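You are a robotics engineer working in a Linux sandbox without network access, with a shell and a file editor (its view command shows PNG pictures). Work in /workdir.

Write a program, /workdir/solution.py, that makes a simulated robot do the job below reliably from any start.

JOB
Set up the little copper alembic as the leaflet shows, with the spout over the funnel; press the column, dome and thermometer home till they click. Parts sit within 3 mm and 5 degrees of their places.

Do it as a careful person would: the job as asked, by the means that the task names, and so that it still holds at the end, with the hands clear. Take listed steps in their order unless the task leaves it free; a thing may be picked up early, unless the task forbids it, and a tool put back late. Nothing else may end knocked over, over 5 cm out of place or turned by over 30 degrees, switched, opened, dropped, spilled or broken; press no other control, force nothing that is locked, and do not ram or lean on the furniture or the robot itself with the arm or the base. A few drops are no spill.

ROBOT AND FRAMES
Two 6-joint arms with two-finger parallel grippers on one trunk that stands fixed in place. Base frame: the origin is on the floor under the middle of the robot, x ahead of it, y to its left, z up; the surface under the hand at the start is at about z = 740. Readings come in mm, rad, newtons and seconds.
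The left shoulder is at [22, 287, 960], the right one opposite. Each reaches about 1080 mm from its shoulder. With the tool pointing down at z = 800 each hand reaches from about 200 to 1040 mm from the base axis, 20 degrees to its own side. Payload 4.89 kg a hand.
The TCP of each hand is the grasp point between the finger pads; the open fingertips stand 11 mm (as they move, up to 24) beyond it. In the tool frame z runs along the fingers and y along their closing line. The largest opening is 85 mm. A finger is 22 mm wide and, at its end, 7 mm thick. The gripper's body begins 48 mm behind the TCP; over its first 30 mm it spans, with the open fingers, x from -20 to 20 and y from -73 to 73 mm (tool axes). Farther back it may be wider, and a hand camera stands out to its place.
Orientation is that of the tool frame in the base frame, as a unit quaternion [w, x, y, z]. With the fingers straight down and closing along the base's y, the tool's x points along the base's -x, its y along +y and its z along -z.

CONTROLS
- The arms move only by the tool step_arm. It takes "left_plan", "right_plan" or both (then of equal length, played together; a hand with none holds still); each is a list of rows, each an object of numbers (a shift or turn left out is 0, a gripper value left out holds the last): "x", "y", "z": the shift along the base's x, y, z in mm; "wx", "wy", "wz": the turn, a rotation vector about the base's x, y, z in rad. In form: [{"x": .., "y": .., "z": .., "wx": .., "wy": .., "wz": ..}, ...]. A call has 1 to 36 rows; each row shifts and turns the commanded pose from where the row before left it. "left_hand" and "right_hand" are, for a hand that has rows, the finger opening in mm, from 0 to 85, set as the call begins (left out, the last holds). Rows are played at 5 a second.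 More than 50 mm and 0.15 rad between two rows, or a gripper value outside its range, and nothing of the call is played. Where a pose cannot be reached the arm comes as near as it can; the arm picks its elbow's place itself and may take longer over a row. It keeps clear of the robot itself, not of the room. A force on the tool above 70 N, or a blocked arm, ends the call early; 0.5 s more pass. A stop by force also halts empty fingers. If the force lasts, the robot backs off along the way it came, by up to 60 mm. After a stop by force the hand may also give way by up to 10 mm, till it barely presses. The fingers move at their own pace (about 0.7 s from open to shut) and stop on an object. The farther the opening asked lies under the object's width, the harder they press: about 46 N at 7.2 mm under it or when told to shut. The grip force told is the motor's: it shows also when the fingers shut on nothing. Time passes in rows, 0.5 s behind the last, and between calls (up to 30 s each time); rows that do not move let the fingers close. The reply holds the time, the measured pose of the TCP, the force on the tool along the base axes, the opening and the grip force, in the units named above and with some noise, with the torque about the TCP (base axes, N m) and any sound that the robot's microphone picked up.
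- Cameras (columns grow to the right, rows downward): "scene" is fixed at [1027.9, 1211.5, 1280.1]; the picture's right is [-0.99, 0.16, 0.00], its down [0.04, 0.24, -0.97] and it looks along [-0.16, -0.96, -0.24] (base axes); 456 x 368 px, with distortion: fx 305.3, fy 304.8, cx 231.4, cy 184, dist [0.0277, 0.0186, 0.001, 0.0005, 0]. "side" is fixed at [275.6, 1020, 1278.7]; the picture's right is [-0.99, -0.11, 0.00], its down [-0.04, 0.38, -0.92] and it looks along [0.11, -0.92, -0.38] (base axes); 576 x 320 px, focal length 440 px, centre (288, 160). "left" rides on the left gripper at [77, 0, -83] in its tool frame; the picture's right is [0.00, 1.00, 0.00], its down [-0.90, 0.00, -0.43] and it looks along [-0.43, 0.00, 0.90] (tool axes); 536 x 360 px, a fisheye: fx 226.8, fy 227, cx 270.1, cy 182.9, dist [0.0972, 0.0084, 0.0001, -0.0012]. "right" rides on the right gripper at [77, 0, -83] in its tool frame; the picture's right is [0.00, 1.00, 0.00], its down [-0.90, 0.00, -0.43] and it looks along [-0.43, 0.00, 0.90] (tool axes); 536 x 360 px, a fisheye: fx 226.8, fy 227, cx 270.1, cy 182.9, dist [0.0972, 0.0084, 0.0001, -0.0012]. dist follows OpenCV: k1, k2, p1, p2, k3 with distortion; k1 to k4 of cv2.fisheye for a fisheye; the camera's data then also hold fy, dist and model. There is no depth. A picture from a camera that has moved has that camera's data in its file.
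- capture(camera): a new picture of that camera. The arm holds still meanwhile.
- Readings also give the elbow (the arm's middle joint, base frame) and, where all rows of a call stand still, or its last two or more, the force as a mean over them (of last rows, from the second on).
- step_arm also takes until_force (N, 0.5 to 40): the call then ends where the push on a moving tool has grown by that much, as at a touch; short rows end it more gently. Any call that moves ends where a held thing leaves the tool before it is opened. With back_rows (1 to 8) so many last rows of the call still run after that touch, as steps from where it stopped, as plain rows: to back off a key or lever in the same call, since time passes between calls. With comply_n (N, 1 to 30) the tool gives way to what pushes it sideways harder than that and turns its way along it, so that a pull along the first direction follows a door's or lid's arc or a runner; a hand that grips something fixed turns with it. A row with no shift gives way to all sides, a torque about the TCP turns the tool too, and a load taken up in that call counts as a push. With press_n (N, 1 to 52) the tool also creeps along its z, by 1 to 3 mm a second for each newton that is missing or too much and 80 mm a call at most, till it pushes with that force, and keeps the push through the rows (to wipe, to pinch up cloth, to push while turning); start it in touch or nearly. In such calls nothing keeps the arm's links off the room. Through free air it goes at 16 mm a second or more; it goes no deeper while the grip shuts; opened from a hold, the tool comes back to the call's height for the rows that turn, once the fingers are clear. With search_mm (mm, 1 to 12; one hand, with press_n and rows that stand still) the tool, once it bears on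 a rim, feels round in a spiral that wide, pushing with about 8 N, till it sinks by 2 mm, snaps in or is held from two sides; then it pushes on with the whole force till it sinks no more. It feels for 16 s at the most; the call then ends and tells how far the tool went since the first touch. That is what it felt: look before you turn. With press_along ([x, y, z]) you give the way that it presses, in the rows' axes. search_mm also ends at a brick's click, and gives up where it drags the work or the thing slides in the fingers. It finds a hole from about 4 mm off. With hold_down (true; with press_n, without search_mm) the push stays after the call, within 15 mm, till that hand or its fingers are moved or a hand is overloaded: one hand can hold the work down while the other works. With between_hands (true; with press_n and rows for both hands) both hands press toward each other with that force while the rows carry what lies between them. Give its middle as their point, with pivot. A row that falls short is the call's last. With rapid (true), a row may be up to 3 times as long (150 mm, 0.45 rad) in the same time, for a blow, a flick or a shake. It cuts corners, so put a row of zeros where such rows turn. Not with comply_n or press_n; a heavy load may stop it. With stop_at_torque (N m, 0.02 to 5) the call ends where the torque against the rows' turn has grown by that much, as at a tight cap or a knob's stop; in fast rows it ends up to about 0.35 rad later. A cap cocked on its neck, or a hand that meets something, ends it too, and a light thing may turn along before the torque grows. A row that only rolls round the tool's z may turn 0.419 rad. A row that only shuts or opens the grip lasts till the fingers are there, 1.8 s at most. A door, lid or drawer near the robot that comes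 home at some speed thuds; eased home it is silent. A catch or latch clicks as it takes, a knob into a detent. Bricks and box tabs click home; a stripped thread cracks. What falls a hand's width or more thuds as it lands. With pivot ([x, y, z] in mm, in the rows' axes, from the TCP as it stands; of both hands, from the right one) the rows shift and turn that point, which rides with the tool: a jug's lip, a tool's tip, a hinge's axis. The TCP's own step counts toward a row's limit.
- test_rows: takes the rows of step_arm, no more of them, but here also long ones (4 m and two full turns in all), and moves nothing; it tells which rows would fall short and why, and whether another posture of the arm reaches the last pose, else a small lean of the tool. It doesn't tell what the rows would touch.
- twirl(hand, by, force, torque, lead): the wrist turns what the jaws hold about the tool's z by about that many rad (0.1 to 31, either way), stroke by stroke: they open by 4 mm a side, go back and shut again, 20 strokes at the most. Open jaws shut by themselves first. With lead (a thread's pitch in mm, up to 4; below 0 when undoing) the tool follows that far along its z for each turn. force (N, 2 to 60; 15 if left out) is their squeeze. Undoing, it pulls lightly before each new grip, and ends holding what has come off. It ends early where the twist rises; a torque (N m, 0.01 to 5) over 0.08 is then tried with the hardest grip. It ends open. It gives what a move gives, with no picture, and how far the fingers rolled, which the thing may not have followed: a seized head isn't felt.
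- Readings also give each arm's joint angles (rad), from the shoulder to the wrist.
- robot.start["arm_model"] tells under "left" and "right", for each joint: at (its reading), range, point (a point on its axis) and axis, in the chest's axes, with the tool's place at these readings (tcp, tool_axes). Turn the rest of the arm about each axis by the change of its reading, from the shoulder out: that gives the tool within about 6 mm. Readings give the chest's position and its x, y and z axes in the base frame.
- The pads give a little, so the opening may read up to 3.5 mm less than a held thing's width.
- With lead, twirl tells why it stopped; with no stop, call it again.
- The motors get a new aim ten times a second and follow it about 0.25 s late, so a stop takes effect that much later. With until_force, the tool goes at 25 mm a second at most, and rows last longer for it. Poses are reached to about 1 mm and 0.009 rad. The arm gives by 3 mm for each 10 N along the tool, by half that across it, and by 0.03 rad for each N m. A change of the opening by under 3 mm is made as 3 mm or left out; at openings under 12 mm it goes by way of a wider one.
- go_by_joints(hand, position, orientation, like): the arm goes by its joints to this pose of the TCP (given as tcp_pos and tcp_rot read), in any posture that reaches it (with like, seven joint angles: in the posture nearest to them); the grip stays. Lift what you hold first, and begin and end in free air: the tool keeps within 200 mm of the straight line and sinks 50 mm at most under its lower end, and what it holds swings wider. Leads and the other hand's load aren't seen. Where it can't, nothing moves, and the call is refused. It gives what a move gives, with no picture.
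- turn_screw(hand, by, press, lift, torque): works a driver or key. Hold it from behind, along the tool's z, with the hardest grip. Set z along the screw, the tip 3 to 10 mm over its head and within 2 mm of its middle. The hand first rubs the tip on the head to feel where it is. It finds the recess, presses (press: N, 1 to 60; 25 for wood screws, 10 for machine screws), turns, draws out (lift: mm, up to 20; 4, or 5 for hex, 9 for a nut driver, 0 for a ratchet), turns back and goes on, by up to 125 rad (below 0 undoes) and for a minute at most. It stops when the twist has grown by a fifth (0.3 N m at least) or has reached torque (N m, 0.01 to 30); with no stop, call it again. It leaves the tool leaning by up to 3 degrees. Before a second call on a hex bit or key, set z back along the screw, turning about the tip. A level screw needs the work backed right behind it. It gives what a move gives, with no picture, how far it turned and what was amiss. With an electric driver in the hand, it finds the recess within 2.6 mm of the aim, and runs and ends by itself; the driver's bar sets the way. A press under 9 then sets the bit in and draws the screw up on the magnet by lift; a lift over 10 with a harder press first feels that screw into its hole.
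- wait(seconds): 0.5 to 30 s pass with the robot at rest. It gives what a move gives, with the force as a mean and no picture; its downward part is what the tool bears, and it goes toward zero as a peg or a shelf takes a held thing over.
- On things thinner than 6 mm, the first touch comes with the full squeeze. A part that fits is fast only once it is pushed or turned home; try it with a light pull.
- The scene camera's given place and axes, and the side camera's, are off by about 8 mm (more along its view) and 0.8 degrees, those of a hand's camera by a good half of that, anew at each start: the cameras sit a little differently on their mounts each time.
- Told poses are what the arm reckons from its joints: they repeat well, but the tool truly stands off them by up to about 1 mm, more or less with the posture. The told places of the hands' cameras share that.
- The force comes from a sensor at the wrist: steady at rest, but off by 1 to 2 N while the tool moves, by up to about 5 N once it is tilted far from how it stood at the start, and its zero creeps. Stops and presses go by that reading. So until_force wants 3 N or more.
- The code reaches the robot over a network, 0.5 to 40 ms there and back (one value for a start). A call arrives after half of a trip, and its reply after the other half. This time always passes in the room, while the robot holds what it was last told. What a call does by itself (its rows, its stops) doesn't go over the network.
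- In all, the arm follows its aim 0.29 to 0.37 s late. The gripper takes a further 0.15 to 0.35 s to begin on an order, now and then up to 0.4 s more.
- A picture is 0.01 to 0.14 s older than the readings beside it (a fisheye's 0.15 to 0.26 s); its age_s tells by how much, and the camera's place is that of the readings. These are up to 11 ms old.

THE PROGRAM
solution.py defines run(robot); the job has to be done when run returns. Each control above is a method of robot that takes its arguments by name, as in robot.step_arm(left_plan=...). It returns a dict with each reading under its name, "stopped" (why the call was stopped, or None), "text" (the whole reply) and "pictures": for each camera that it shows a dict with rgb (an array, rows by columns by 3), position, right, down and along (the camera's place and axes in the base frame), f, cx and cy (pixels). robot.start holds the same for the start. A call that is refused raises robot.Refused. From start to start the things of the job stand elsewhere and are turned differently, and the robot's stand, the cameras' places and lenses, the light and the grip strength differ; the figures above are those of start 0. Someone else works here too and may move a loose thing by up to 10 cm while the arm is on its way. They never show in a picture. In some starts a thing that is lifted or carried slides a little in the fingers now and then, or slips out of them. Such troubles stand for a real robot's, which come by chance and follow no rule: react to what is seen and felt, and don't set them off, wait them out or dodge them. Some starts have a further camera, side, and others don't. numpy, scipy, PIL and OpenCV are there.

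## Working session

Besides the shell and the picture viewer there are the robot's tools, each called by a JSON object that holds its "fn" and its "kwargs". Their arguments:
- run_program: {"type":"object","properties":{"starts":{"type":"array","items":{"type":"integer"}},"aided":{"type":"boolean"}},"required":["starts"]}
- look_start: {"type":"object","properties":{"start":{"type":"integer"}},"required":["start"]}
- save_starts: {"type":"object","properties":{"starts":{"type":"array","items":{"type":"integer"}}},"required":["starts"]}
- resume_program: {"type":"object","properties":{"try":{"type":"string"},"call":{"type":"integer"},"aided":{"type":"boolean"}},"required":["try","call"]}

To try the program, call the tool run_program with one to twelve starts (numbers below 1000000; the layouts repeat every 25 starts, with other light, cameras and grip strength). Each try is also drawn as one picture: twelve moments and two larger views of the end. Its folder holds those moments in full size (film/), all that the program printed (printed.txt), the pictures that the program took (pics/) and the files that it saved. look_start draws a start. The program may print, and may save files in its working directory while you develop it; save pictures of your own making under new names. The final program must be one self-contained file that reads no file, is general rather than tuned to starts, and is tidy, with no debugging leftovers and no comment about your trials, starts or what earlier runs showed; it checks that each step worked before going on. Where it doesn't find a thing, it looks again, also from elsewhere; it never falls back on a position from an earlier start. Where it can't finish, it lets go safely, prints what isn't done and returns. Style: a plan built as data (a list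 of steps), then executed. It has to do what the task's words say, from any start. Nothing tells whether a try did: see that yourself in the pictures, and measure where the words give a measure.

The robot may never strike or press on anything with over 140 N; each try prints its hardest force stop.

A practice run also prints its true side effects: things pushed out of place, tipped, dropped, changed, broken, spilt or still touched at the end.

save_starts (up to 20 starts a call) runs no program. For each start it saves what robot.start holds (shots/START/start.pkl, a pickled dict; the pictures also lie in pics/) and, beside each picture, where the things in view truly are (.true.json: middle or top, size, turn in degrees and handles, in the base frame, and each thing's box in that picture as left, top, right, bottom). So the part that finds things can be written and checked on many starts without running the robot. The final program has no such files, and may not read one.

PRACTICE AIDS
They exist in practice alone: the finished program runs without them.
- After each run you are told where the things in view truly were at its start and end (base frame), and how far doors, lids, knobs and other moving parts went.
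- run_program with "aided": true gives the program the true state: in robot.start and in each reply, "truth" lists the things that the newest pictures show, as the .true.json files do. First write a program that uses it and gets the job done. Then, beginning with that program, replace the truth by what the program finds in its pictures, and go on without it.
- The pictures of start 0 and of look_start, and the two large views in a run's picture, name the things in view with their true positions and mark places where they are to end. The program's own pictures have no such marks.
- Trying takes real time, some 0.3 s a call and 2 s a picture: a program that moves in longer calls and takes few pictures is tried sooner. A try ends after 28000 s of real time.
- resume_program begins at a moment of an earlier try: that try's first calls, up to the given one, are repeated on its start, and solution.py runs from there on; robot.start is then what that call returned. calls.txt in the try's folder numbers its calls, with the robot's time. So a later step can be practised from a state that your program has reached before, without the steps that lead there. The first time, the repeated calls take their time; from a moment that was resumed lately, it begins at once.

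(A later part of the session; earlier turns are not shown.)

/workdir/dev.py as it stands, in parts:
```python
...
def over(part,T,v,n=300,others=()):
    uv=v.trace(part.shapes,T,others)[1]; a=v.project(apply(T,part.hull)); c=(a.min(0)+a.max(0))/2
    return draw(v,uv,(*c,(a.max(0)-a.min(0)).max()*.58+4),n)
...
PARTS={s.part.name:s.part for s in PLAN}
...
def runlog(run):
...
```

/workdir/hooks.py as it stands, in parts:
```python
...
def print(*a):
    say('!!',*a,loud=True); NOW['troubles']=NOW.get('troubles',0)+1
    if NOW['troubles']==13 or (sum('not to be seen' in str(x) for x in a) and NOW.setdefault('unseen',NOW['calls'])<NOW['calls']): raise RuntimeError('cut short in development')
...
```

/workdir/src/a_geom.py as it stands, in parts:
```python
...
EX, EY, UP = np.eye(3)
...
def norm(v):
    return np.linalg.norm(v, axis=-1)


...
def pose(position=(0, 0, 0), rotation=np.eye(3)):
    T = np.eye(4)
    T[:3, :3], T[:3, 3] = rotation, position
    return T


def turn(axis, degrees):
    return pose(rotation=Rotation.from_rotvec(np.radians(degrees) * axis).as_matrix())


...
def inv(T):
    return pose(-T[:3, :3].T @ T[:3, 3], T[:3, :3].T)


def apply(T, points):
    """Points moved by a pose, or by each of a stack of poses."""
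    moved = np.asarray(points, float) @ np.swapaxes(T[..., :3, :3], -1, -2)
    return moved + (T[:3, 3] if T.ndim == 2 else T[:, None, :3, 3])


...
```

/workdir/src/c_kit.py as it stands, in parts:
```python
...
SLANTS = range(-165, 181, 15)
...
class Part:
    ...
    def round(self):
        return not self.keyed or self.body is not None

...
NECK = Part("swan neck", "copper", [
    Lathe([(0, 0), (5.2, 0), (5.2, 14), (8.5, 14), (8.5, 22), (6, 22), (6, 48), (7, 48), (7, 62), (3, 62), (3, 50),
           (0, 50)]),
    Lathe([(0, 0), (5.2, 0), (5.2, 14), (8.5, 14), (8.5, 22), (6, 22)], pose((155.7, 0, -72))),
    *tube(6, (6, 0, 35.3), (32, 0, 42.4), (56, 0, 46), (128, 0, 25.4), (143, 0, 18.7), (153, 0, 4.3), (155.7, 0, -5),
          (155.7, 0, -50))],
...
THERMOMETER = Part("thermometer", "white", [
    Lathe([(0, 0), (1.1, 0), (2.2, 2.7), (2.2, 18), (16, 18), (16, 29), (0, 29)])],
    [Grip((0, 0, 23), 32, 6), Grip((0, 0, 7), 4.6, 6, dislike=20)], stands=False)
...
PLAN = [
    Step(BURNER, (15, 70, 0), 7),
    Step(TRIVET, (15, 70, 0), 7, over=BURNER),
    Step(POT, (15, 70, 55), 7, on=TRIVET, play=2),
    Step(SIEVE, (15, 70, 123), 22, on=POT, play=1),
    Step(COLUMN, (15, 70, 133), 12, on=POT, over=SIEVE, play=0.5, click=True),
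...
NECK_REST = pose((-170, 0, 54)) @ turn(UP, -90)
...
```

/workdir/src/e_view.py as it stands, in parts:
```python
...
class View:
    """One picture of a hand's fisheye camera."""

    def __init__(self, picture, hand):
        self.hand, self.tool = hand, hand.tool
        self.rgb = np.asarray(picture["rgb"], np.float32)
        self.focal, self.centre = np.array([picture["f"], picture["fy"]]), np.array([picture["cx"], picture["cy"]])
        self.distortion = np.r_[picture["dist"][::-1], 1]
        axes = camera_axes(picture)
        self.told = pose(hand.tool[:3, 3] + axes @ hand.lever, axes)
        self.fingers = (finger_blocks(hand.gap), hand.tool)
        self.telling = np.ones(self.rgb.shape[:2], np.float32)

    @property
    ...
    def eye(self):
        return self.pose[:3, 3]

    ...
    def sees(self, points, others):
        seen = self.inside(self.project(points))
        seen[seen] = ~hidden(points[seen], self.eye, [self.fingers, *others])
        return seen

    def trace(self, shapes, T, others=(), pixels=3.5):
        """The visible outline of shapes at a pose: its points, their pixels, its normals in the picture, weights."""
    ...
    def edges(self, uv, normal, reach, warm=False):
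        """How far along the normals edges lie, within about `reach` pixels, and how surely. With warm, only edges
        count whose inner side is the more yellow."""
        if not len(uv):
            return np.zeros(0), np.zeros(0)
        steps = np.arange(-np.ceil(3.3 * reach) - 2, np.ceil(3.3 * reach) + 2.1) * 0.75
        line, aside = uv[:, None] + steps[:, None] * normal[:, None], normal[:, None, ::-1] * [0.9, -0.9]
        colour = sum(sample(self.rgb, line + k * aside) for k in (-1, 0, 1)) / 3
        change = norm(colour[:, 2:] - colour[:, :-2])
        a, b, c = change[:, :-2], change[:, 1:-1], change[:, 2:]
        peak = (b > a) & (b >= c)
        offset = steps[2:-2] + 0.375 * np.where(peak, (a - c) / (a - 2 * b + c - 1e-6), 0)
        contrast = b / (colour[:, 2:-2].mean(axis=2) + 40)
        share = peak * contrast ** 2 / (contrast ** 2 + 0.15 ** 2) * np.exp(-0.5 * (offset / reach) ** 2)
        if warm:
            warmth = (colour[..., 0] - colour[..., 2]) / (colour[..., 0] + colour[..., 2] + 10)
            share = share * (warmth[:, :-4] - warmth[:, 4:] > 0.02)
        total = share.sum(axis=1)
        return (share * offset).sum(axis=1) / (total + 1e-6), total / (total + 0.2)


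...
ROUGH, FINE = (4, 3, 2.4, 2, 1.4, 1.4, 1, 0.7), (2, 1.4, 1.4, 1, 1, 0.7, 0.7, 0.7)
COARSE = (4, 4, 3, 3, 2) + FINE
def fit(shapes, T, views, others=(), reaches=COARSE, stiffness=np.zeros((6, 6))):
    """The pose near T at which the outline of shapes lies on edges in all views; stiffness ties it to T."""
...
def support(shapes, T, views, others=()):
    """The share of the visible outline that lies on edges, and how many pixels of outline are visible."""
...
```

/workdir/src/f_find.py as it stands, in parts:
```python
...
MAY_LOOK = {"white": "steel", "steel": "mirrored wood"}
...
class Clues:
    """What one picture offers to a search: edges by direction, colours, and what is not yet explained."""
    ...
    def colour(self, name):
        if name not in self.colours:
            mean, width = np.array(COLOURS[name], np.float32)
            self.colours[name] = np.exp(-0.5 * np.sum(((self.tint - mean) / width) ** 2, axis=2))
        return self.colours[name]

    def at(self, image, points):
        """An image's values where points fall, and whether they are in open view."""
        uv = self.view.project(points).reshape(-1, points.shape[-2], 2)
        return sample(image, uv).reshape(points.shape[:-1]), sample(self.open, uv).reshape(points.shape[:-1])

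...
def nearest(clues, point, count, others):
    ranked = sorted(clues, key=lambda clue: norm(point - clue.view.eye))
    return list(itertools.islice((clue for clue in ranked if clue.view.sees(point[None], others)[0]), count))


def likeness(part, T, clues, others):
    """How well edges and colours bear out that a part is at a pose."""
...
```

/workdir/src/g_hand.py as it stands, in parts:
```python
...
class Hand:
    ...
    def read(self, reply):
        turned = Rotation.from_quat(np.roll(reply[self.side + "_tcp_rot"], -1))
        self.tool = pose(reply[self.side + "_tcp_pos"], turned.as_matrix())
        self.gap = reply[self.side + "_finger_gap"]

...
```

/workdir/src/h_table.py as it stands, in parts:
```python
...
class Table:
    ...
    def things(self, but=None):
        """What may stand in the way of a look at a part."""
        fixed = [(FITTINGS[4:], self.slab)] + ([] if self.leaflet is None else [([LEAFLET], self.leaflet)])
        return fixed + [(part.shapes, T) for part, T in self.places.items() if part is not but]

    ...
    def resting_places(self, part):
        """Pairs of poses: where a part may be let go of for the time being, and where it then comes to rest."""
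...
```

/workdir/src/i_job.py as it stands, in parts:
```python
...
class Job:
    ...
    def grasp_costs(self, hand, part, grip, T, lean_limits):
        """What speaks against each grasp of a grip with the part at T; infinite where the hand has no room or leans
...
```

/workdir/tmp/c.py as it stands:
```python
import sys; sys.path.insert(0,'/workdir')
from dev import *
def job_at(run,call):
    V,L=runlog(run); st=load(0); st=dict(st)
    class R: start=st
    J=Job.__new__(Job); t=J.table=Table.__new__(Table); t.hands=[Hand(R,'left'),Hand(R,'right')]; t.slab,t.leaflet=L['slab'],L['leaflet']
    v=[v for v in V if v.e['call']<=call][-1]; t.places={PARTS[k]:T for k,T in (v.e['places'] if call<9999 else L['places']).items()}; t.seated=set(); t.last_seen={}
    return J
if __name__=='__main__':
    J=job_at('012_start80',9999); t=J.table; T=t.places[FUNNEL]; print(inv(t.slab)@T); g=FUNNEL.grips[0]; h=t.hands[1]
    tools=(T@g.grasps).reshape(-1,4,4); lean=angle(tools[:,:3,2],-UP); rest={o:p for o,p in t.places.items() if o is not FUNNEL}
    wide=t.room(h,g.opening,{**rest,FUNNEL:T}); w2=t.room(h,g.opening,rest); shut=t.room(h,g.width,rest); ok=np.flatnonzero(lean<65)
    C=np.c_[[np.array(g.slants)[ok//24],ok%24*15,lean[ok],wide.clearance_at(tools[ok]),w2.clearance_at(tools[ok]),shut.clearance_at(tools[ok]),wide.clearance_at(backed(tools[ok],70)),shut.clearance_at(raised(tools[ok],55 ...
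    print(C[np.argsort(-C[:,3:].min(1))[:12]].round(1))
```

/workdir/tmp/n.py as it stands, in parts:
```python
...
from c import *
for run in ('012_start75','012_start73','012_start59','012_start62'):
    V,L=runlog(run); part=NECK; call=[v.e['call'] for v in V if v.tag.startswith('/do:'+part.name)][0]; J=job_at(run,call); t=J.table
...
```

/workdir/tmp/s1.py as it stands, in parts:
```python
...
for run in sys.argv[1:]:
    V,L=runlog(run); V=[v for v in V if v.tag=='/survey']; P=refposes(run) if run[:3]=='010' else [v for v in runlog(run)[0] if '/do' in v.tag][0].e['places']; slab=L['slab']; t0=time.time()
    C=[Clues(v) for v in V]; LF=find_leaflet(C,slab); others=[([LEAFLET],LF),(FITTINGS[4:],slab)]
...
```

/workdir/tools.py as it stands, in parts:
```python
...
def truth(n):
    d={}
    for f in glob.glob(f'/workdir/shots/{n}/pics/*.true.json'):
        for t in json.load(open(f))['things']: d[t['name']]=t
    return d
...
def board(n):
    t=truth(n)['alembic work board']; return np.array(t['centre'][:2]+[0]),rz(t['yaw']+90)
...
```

```bash
cd /workdir; cat > tmp/c2.py <<'E'
import sys; sys.path.insert(0,'/workdir'); sys.path.insert(0,'/workdir/tmp')
from c import *
J=job_at('014_start126',9999); t=J.table; T=t.places[NECK]; print(inv(t.slab)@T, inv(t.slab)@t.leaflet)
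for h in t.hands:
  for k,g in enumerate(NECK.grips):
    c,tools,q=J.grasp_costs(h,NECK,g,T,np.full(len(SLANTS),68)); ok=np.isfinite(c)
    if ok.any():
        print(h.side,k,[(SLANTS[a],b*15,round(c[a,b])) for a,b in zip(*np.nonzero(ok))][:8])
        for nm,G in [('goal',PLAN[10].pose(t.slab))]+[(i,r[0]) for i,r in enumerate(t.resting_places(NECK))]:
            d=J.grasp_costs(h,NECK,g,G,np.full(len(SLANTS),100))[0]; print('  ',nm,(c+d).min().round(),end='')
        print()
E
python tmp/c2.py
```

```text
[[ -0.87  -0.02  -0.5  276.5 ]
 [ -0.5    0.02   0.87  39.9 ]
 [ -0.01   1.    -0.03 -22.62]
 [  0.     0.     0.     1.  ]] [[   1.     -0.05    0.    303.  ]
 [   0.05    1.      0.   -240.  ]
 [   0.      0.      1.    -32.  ]
 [   0.      0.      0.      1.  ]]
left 3 [(-105, np.int64(270), 6), (105, np.int64(90), 6)]
   goal inf   0 inf   1 inf   2 inf   3 inf   4 inf   5 inf
left 4 [(-120, np.int64(270), 9), (-105, np.int64(270), 6), (105, np.int64(90), 6), (120, np.int64(90), 9)]
   goal inf   0 inf   1 inf   2 inf   3 inf   4 inf   5 inf
right 4 [(-90, np.int64(270), 5), (90, np.int64(90), 5)]
   goal inf   0 inf   1 inf   2 inf   3 inf   4 inf   5 inf
right 5 [(-105, np.int64(270), 5), (-90, np.int64(270), 6), (90, np.int64(90), 6), (105, np.int64(90), 5)]
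   goal inf   0 inf   1 inf   2 inf   3 inf   4 inf   5 inf
```

View /workdir/tmp/a.png

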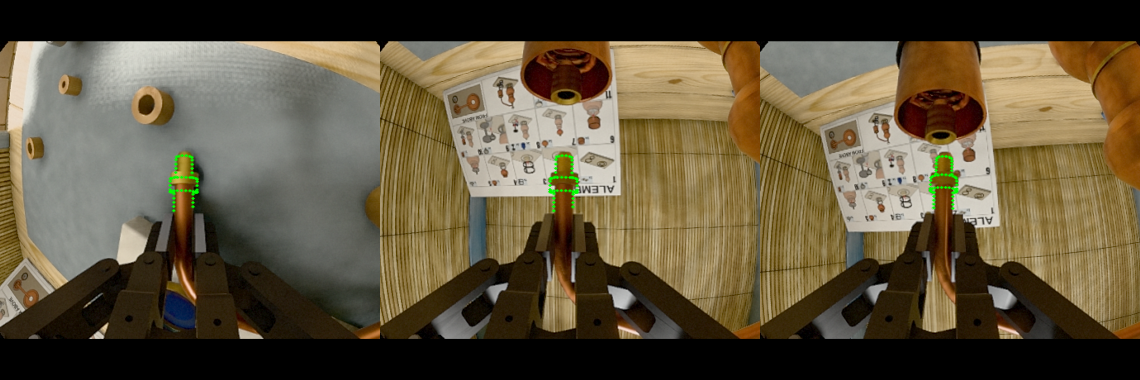

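```bash
cd /workdir; cat > tmp/c3.py <<'E'
import sys; sys.path.insert(0,'/workdir'); sys.path.insert(0,'/workdir/tmp')
from c import *
for run in ['014_start126','014_start130','014_start137','012_start74','012_start73']:
  V,L=runlog(run); call=[v.e['call'] for v in V if v.tag.startswith('/do:swan')][0]; J=job_at(run,call); t=J.table; print(run,t.slab[:3,3])
  for nm,G in [('goal',PLAN[10].pose(t.slab))]+[(f'post{h}',t.slab@NECK_REST@turn(UP,h)) for h in (0,25,180,160)]:
    out=''
    for h in t.hands:
      for k in (3,4):
        d=J.grasp_costs(h,NECK,NECK.grips[k],G,np.full(len(SLANTS),100))[0]
        out+=f' {h.side[0]}{k}:'+'/'.join(''.join('x' if np.isfinite(d[SLANTS.index(s),b]) else '.' for s in (60,75,90,105,120)) for b in (6,18))
    print('  ',nm.ljust(8),out)
E
python tmp/c3.py
```

```text
014_start126 [624.6   50.39 772.5 ]
   goal      l3:...../..xxx l4:...../..xxx r3:...../xxx.. r4:...../xxx..
   post0     l3:...../..... l4:...../..... r3:...../..... r4:...../.....
   post25    l3:...../..... l4:...../..... r3:...../..... r4:...../.....
   post180   l3:...../..... l4:...../..... r3:...../..... r4:...../.....
   post160   l3:...../..... l4:...../..... r3:...../..... r4:...../.....
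014_start130 [474.96   0.07 771.98]
   goal      l3:....x/...xx l4:....x/...xx r3:...../xx... r4:...../.x...
   post0     l3:...../..... l4:...../..... r3:...../..... r4:...../.....
   post25    l3:...../..... l4:...../..... r3:...../..... r4:...../.....
   post180   l3:...../..... l4:...../..... r3:...../..... r4:...../.....
   post160   l3:...../..... l4:...../..... r3:...../..... r4:...../.....
014_start137 [760.4  -17.82 772.39]
   goal      l3:...../....x l4:...../....x r3:...../.xxxx r4:...../..xxx
   post0     l3:...../..... l4:...../..... r3:...../..... r4:...../..x.x
   post25    l3:...../..... l4:...../..... r3:...../..... r4:...../....x
   post180   l3:...../..... l4:...../..... r3:...../..... r4:...../.....
   post160   l3:...../..... l4:...../..... r3:...../..... r4:....x/.....
012_start74 [525.18  49.83 772.11]
   goal      l3:....x/...xx l4:....x/...xx r3:...../xx... r4:...../xx...
   post0     l3:...../..... l4:...../..... r3:...../..... r4:...../.....
   post25    l3:...../..... l4:...../..... r3:...../..... r4:...../.....
   post180   l3:...../..... l4:...../..... r3:...../..... r4:...../.....
   post160   l3:...../..... l4:...../..... r3:...../..... r4:...../.....
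012_start73 [475.    49.94 771.78]
   goal      l3:...xx/...xx l4:....x/...xx r3:...../xx... r4:...../.....
   post0     l3:...../..... l4:...../..... r3:...../..... r4:...../.....
   post25    l3:...../..... l4:...../..... r3:...../..... r4:...../.....
   post180   l3:...../..... l4:...../..... r3:...../..... r4:...../.....
   post160   l3:...../..... l4:...../..... r3:...../..... r4:...../.....
```

```bash
cd /workdir
for p in "130 sieve.has" "130 thermometer.is" "126 no.room" "127 trivet.has" "127 funnel.has" "126 column.slipped" "126 cooler.slipped"; do set -- $p; echo "== $p"; grep -B4 -A3 "!!.*$2" runs/014_start$1/log.txt | cut -c1-170; done
```

```text
== 130 sieve.has
[188 670s cpu139]   gone? sieve False [ 67.4 333.1]
[188 670s cpu139]  measure sieve [-179.3   72.5  -21.3] tilt 0.6 hd 0.1 [65, 71, 69] like 69 ([296.0, 73.0, 769.0], 0)
[191 676s cpu139]   gone? sieve True [  7.6 385.3]
[191 676s cpu139]   forget sieve
[191 676s cpu139] !! While setting the sieve: the sieve has been moved
[207 734s cpu145]  search sieve [-130.   108.6  -21.5] tilt 0.7 hd 0.1 72 [72, 72, 72, 72] ([345.0, 109.0, 769.0], 0)
[207 734s cpu146]  carry sieve right grip 0 3.2 lean 1.0 0.0
[212 759s cpu146]  measure sieve [-130.3  108.9  -19.8] tilt 1.4 hd -0.1 [67, 68] like 69 ([345.0, 109.0, 769.0], 0)
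== 130 thermometer.is
[769 2467s cpu334]  measure thermometer [-233.4 -323.4  -31.6] tilt 2.8 hd 0.3 [45, 33] like 42 ([242.0, -323.0, 754.0], 0)
[769 2467s cpu335]  carry thermometer right grip 0 15.8 lean 33.0 30.0
[771 2471s cpu335]   gone? thermometer False [ 34.5 140.3]
[771 2471s cpu335]   forget thermometer
[771 2471s cpu335] !! While setting the thermometer: the thermometer is not where it was
[784 2503s cpu340]  search thermometer [-232.6 -325.9  -32. ] tilt 6.3 hd 34.5 39 [39, 39, 39, 39] ([242.0, -323.0, 754.0], 0)
[794 2536s cpu345]  search thermometer [-235.5 -326.   -29. ] tilt 11.2 hd 0.5 38 [41, 41, 38, 37] ([242.0, -323.0, 754.0], 0)
[840 2698s cpu350]  search thermometer [-232.5 -321.3  -31. ] tilt 1.1 hd 0.2 63 [58, 58, 0, 0] ([242.0, -323.0, 754.0], 0)
== 126 no.room
[513 1590s cpu203]   press 7 [-39.9 -84.6  48.8] tilt 0.2 hd 14.9 [-0.5, -0.8, 7.6] 40.9
[523 1621s cpu204]  measure funnel [-39.9 -84.5  47.8] tilt 0.1 hd 0.3 [65, 69, 63] like 67 ([585.0, -35.0, 838.0], 0)
[523 1621s cpu206]  carry cooler right grip 0 13.7 lean 25.0 30.0
[530 1651s cpu208]  measure cooler [  32.  -433.   -29.5] tilt 4.5 hd -102.6 [71, 61] like 69 ([647.0, -369.0, 786.0], 4)
[530 1651s cpu210] !! While setting the cooler: the right hand has no room to take the cooler
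[532 1659s cpu211]  carry cooler left grip 0 16.6 lean 26.0 30.0
[542 1694s cpu213]  measure stand [ 29.7 -83.6   0.3] tilt 0.3 hd -0.8 [49, 55, 56] like 54 ([655.0, -34.0, 825.0], 0)
[547 1711s cpu215]  measure cooler [  32.  -431.9  -29.7] tilt 4.5 hd 129.3 [66, 71] like 68 ([647.0, -369.0, 786.0], 4)
== 127 trivet.has
[77 260s cpu85]  measure trivet [-143.8  424.2  -25.5] tilt 8.7 hd -0.5 [58, 64] like 61 ([331.0, 429.0, 777.0], 8)
[77 260s cpu86]  carry trivet left grip 0 21.9 lean 23.0 60.0
[79 269s cpu86]   gone? trivet True [  20.1 1188.4]
[79 269s cpu86]   forget trivet
[79 269s cpu86] !! While setting the trivet: the trivet has been moved
[94 314s cpu96]  search trivet [-111.5  430.5  -26.4] tilt 7.8 hd 119.7 65 [65, 65, 65, 64] ([363.0, 435.0, 777.0], 8)
[94 314s cpu97]  carry trivet left grip 0 3.6 lean 8.0 0.0
[99 336s cpu98]  measure trivet [-111.3  430.4  -26.1] tilt 7.9 hd 119.9 [56, 64] like 61 ([363.0, 435.0, 777.0], 8)
== 127 funnel.has
[445 1296s cpu191]  measure funnel [ -88.1 -333.3    9.2] tilt 114.7 hd 95.0 [63, 45] like 55 ([391.0, -371.0, 763.0], 58)
[445 1296s cpu191]  carry funnel left grip 2 56.7 lean 28.0 75.0
[448 1311s cpu191]   gone? funnel True [ 32.2 224.3]
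[448 1311s cpu191]   forget funnel
[448 1311s cpu191] !! While setting the funnel: the funnel has been moved
[464 1355s cpu197]  search funnel [ -83.4 -387.1  -19.8] tilt 58.1 hd 90.3 57 [57, 57, 57, 57] ([391.0, -371.0, 763.0], 58)
[464 1355s cpu197]  carry funnel right grip 0 11.0 lean 28.0 30.0
[469 1373s cpu198]  measure funnel [ -83.5 -387.1  -18. ] tilt 59.1 hd 90.7 [60, 66] like 64 ([391.0, -371.0, 763.0], 58)
== 126 column.slipped
[214 675s cpu123]   load [ 0.   0.3 -0.3  0.1  0.1 -0.1] gap 69.5
[217 689s cpu125]  fetched column for [-30. 366.  15.] tilt 90.0 hd 90.0
[218 689s cpu125]   load [ 0.1  0.2 -0.2  0.1  0.1 -0.1] gap 69.5
[219 691s cpu125]    robot: ['stopped in row 6 (left hand): the held thing left the tool; the commanded pose is now the measured one'] at [594.5, 381.7, 829.5] gap 56.4 o
[219 691s cpu125] !! While setting the column: the column slipped out of the fingers
[234 738s cpu134]  search column [-32.6 366.9  15.5] tilt 93.0 hd 87.4 68 [68, 67, 67, 67] ([593.0, 391.0, 786.0], 93)
[242 776s cpu135]  measure sieve [ 14.3  70.3 123.8] tilt 0.3 hd -1.3 [65, 51, 68] like 63 ([639.0, 121.0, 914.0], 0)
[242 776s cpu135]  carry column left grip 0 27.8 lean 48.0 45.0
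== 126 cooler.slipped
[553 1733s cpu219]   gone? cooler False [  59.8 1064.9]
[554 1735s cpu219]   forget cooler
[555 1735s cpu219]   load [ 0.5  0.2 -0.4  0.3  0.5  0.4] gap 65.9
[556 1737s cpu219]    robot: ['stopped in row 8 (left hand): the held thing left the tool; the commanded pose is now the measured one'] at [659.8, -381.7, 849.9] gap 52.1
[556 1737s cpu219] !! While setting the cooler: the cooler slipped out of the fingers
[572 1775s cpu229]  search cooler [  32.1 -433.7  -30.4] tilt 4.9 hd 0.1 59 [59, 59, 59, 59] ([646.0, -370.0, 786.0], 4)
[579 1812s cpu233]  measure dome [ 16.3  70.2 173.3] tilt 0.1 hd -0.3 [67, 66, 69] like 68 ([641.0, 121.0, 988.0], 0)
[589 1849s cpu235]  measure stand [ 29.3 -83.8   0.3] tilt 0.3 hd -0.3 [49, 54, 57] like 54 ([655.0, -34.0, 825.0], 0)
```

```bash
cd /workdir; grep 'thermometer' runs/014_start130/log.txt | cut -c1-170 | tail -9;  grep 'search funnel' runs/014_start127/log.txt | cut -c1-170; rm -f tmp/a.png; cat > tmp/v9.py <<'E'
exec(open('/workdir/dev.py').read())
V,L=runlog('014_start130'); T=pose((242,-323,740.3)); ims=[]
for v in V:
    if 765<=v.e['call']<=860 and ('inspect' in v.tag or 'fetch' in v.tag or v.e['call']<785) and v.sees(apply(T,THERMOMETER.middle)[None],[])[0] and len(ims)<12:
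        U=fit(THERMOMETER.shapes,T,[v],[],FINE,np.diag([1,1,1,3e3,3e3,3e3])); print(v.e['call'],np.round(support(THERMOMETER.shapes,U,[v]),2),round(likeness(THERMOMETER,U,[Clues(v)],[]),2),end='; ')
        ims.append(over(THERMOMETER,U,v,170))
ims+=[ims[0]*0]*(12-len(ims)); cv2.imwrite('tmp/a.png',np.vstack([np.hstack(ims[:6]),np.hstack(ims[6:])])[...,::-1])
E
python tmp/v9.py
```

```text
[845 2713s cpu351]  measure thermometer [-231.8 -322.5  -31.3] tilt 0.9 hd 1.1 [46, 45] like 47 ([242.0, -323.0, 754.0], 0)
[845 2713s cpu351]  carry thermometer right grip 0 15.4 lean 31.0 30.0
[847 2716s cpu352]   gone? thermometer False [ 41.9 137.9]
[847 2716s cpu352]  measure thermometer [-232.2 -322.7  -31.6] tilt 1.1 hd 2.0 [43, 45, 42] like 45 ([242.0, -323.0, 754.0], 0)
[850 2723s cpu352]   gone? thermometer False [ 51.5 197.4]
[851 2725s cpu352]   forget thermometer
[855 2739s cpu352]  fetched thermometer for [ 16.6  71.3 292. ] tilt 0.0 hd -0.0
[862 2753s cpu353]    robot: ['heard: snap'] at [488.2, 61.0, 1103.4] gap 31.7 of 8 rows /do:thermometer/press
[870 2774s cpu353]  measure thermometer [ 15.3  70.6 291.9] tilt 0.1 hd 0.0 [60, 64, 58] like 64 ([490.0, 70.0, 1079.0], 0)
[43 137s cpu69]  search funnel [ -86.6 -379.8  -22.9] tilt 1.5 hd -0.1 66 [66, 65, 65, 65] ([388.0, -380.0, 768.0], 0)
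[416 1199s cpu181]  search funnel [ -84.3 -333.2    9. ] tilt 115.1 hd 90.2 59 [59, 59, 59, 59] ([391.0, -371.0, 763.0], 58)
[464 1355s cpu197]  search funnel [ -83.4 -387.1  -19.8] tilt 58.1 hd 90.3 57 [57, 57, 57, 57] ([391.0, -371.0, 763.0], 58)
766 [  0.5  163.55] 0.5; 769 [  0.34 108.5 ] 0.34; 771 [  0.4  145.25] 0.4; 775 [ 0.39 66.5 ] 0.39; 778 [ 0.41 96.25] 0.41; 780 [ 0.36 96.25] 0.36; 782 [ 0.42 96.25] 0.42; 784 [ 0.26 96.25] 0.26; 842 [  0.49 163.5 ] 0.49; 845 [  0.46 108.5 ] 0.46; 847 [  0.42 140.35] 0.42; 850 [  0.53 157.5 ] 0.53; 
```

View /workdir/tmp/a.png

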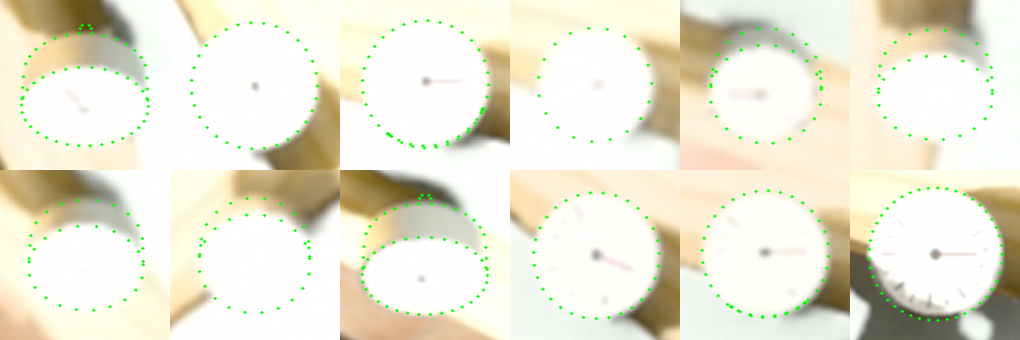

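```bash
cd /workdir; python - <<'E'
s=open('src/e_view.py').read()
s=s.replace("        self.telling = np.ones(self.rgb.shape[:2], np.float32)\n","        self.telling = np.where(cv2.erode(self.rgb.min(axis=2), np.ones((5, 5))) > 238, 0.5, 1).astype(np.float32)\n")
s=s.replace('''    """One picture of a hand's fisheye camera."""''','''    """One picture of a hand's fisheye camera. `telling` is low where it is overexposed or shows known things."""''')
s=s.replace("contrast = b / (colour[:, 2:-2].mean(axis=2) + 40)","contrast = b / np.minimum(colour[:, 2:-2].mean(axis=2) + 40, 200)")
open('src/e_view.py','w').write(s)
E
python tmp/v9.py; echo; cat > tmp/v10.py <<'E'
exec(open('/workdir/dev.py').read())
def cm(part,T,C,others,name=None):
    pts=apply(T,part.core); near=nearest(C,apply(T,part.middle),6,others)
    return np.concatenate([c.at(np.maximum(c.colour(part.colour),c.colour(MAY_LOOK.get(part.colour,part.colour))),pts)[0][c.view.sees(pts,others)] for c in near]).mean()
R={}
for run in ['013_start101','013_start102','013_start105','013_start106','013_start110','013_start111','013_start113','012_start59','012_start62','012_start73','012_start74','014_start130','014_start136','014_start131']:
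    V,L=runlog(run); P=[v for v in V if '/do' in v.tag][0].e['places']; C=[Clues(v) for v in V if v.tag=='/survey']
    for k,T in P.items():
        R.setdefault(k,[]).append(int(100*cm(PARTS[k],T,C,[(PARTS[j].shapes,U) for j,U in P.items() if j!=k])))
for k in R: print(k.ljust(12),sorted(R[k]))
V,L=runlog('014_start136'); C=[Clues(v) for v in V if 682<v.e['call']<=697]
print([cm(NECK,L['slab']@pose(p)@turn(UP,h),C,[]) for p,h in [((-20.8,-393.4,60),-37.4),((-37,-344.6,59.8),-75.8),((-175.8,-459.4,53),-132.6)]])
E
python tmp/v10.py
```

```text
766 [  0.57 155.94] 0.57; 769 [ 0.45 89.25] 0.45; 771 [  0.49 129.41] 0.49; 775 [ 0.48 57.75] 0.48; 778 [ 0.44 96.25] 0.44; 780 [ 0.44 86.89] 0.44; 782 [ 0.49 96.25] 0.49; 784 [ 0.34 81.64] 0.34; 842 [  0.53 158.25] 0.53; 845 [  0.52 108.5 ] 0.52; 847 [  0.48 140.35] 0.48; 850 [  0.56 157.5 ] 0.56; Traceback (most recent call last):
  File "/workdir/tmp/v10.py", line 7, in <module>
    V,L=runlog(run); P=[v for v in V if '/do' in v.tag][0].e['places']; C=[Clues(v) for v in V if v.tag=='/survey']
                       ~~~~~~~~~~~~~~~~~~~~~~~~~~~~~~~~^^^
IndexError: list index out of range
```

```bash
cd /workdir; sed -i "s/V,L=runlog(run); P=\[v for v in V if '\/do' in v.tag\]\[0\].e\['places'\];/V,L=runlog(run); P=([v.e['places'] for v in V if '\/do' in v.tag]+[L['places']])[0];/" tmp/v10.py; sed -i "s/\[v for v in runlog(run)\[0\] if '\/do' in v.tag\]\[0\].e\['places'\]/([v.e['places'] for v in runlog(run)[0] if '\/do' in v.tag]+[L['places']])[0]/" tmp/s1.py; python tmp/v10.py
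```

```text
pot          [44, 46, 47, 47, 47, 48, 49, 50, 50, 50, 51, 52, 55, 59]
dome         [49, 49, 50, 51, 51, 51, 52, 53, 53, 54, 55, 55, 55, 60]
column       [43, 46, 46, 46, 47, 48, 49, 49, 50, 50, 52, 52, 53, 54]
cooler       [42, 45, 47, 47, 48, 49, 49, 50, 50, 51, 51, 53, 56, 60]
trivet       [25, 26, 28, 30, 32, 32, 33, 33, 36, 37, 41, 41, 44, 46]
stand        [38, 39, 40, 44, 46, 48, 48, 50, 51, 54, 56, 57, 57, 57]
flask        [22, 25, 31, 36, 36, 37, 38, 38, 38, 39, 40, 40, 41, 44]
burner       [30, 35, 36, 36, 38, 42, 42, 44, 44, 44, 46, 46, 48]
swan neck    [36, 42, 43, 43, 43, 43, 44, 44, 45, 46, 47, 49, 49, 50]
sieve        [72, 72, 72, 73, 75, 76, 76, 76, 77, 78, 79, 80, 80, 83]
funnel       [41, 44, 44, 46, 48, 50, 52, 52, 53, 54, 55, 57, 59, 60]
thermometer  [47, 48, 49, 56, 56, 56, 57, 62, 65, 69, 70, 73, 75, 76]
[np.float32(0.2672694), np.float32(0.2740438), np.float32(0.10308687)]
```

```bash
cd /workdir; cat > tmp/v11.py <<'E'
exec(open('/workdir/dev.py').read())
R={}
for run in ['012_start59','012_start62','012_start73','012_start74','012_start75','014_start130','014_start137','014_start127','014_start126']:
    V,L=runlog(run)
    for v in V:
        if v.e['held']:
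            p=PARTS[v.e['held'][0]]; T=v.tool@v.e['held'][1]; others=[(PARTS[j].shapes,U) for j,U in v.e['places'].items()]
            axes=np.kron(np.eye(2), v.tool[:3,:3]); T=fit(p.shapes,T,[v],others,COARSE,axes@np.diag([0.3,30,0.1,3e4,6e2,3e4])@axes.T)
            pts=v.trace(p.shapes,T,others)[0]; R.setdefault(p.name,[]).append((int(100*support(p.shapes,T,[v],others)[0]),round(float(norm(np.ptp(pts,axis=0))/p.radius),1) if len(pts) else 0))
for k in R: print(k.ljust(12),sorted(a for a,b in R[k])[:12],sorted(b for a,b in R[k])[:8],len(R[k]))
for n in range(25):
    t=truth(n); o,Rm=board(n); c=o+Rm@[55,0,0]
    print(n,[(Rm.T@(np.array(t[k]['centre'])-c))[:2].round().astype(int).tolist() for k in('little funnel','still thermometer','swan neck')],end='; ')
E
python tmp/v11.py
```

```text
burner       [56, 56, 60, 61, 62, 62, 63, 63, 64, 64, 65, 65] [2.4, 2.4, 2.4, 2.4, 2.4, 2.4, 2.4, 2.4] 18
trivet       [54, 62, 64, 64, 65, 66, 67, 67, 67, 67, 69, 69] [2.5, 2.5, 2.5, 2.5, 2.5, 2.5, 2.5, 2.5] 18
pot          [48, 54, 55, 55, 58, 59, 59, 59, 59, 60, 60, 60] [2.3, 2.5, 2.7, 2.7, 2.7, 2.7, 2.7, 2.7] 18
sieve        [19, 56, 57, 58, 60, 60, 61, 62, 62, 64, 64, 65] [1.1, 1.1, 2.2, 2.3, 2.3, 2.3, 2.3, 2.3] 23
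column       [38, 61, 62, 62, 62, 64, 64, 65, 65, 66, 66, 67] [2.2, 2.3, 2.3, 2.3, 2.3, 2.3, 2.5, 2.5] 22
dome         [54, 59, 61, 64, 64, 65, 66, 67, 67, 67, 67, 68] [2.3, 2.3, 2.3, 2.3, 2.4, 2.4, 2.4, 2.4] 21
flask        [67, 68, 69, 70, 71, 71, 71, 71, 71, 72, 72, 73] [2.1, 2.1, 2.1, 2.2, 2.2, 2.2, 2.2, 2.2] 22
stand        [49, 51, 51, 53, 53, 53, 55, 56, 56, 56, 56, 57] [2.3, 2.3, 2.3, 2.3, 2.3, 2.3, 2.3, 2.3] 18
funnel       [48, 56, 56, 58, 59, 59, 62, 63, 64, 64, 64, 64] [2.2, 2.2, 2.2, 2.3, 2.3, 2.3, 2.3, 2.3] 24
cooler       [57, 58, 59, 59, 60, 60, 60, 60, 61, 62, 63, 63] [2.3, 2.3, 2.4, 2.4, 2.4, 2.4, 2.5, 2.5] 25
swan neck    [45, 47, 51, 54, 54, 55, 56, 57, 57, 57, 58, 59] [0.4, 0.4, 0.4, 0.6, 0.6, 0.6, 0.6, 0.6] 21
thermometer  [46, 47, 52, 52, 60, 63, 64, 65, 65, 65, 66, 67] [2.1, 2.1, 2.1, 2.1, 2.1, 2.1, 2.1, 2.1] 18
0 [[-89, -224], [-191, -223], [-170, -78]]; 1 [[-158, -204], [-220, -277], [-170, -78]]; 2 [[-87, -380], [-191, -362], [-170, -78]]; 3 [[-221, -193], [-172, -362], [-170, -78]]; 4 [[-112, -207], [-221, -289], [-170, -78]]; 5 [[-104, -416], [-233, -323], [-170, -78]]; 6 [[-137, -398], [-237, -194], [-170, -78]]; 7 [[-161, -359], [-140, -217], [-170, -78]]; 8 [[-153, -318], [-228, -297], [-170, -78]]; 9 [[-89, -289], [-208, -229], [-170, -78]]; 10 [[-152, -394], [-236, -268], [-170, -78]]; 11 [[-94, -266], [-234, -197], [-170, -78]]; 12 [[-20, -208], [-75, -426], [-170, -78]]; 13 [[-193, -322], [-163, -201], [-170, -78]]; 14 [[-63, -301], [-218, -300], [-170, -78]]; 15 [[-64, -371], [-218, -331], [-170, -78]]; 16 [[-140, -407], [-223, -266], [-170, -78]]; 17 [[-156, -370], [-235, -230], [-170, -78]]; 18 [[-110, -246], [-203, -240], [-170, -78]]; 19 [[-235, -219], [-141, -196], [-170, -78]]; 20 [[-134, -351], [-130, -242], [-170, -78]]; 21 [[-57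, -267], [-176, -200], [-170, -78]]; 22 [[-189, -329], [-96, -390], [-170, -78]]; 23 [[-77, -272], [-158, -345], [-170, -78]]; 24 [[-179, -352], [-104, -282], [-170, -78]]; 
```

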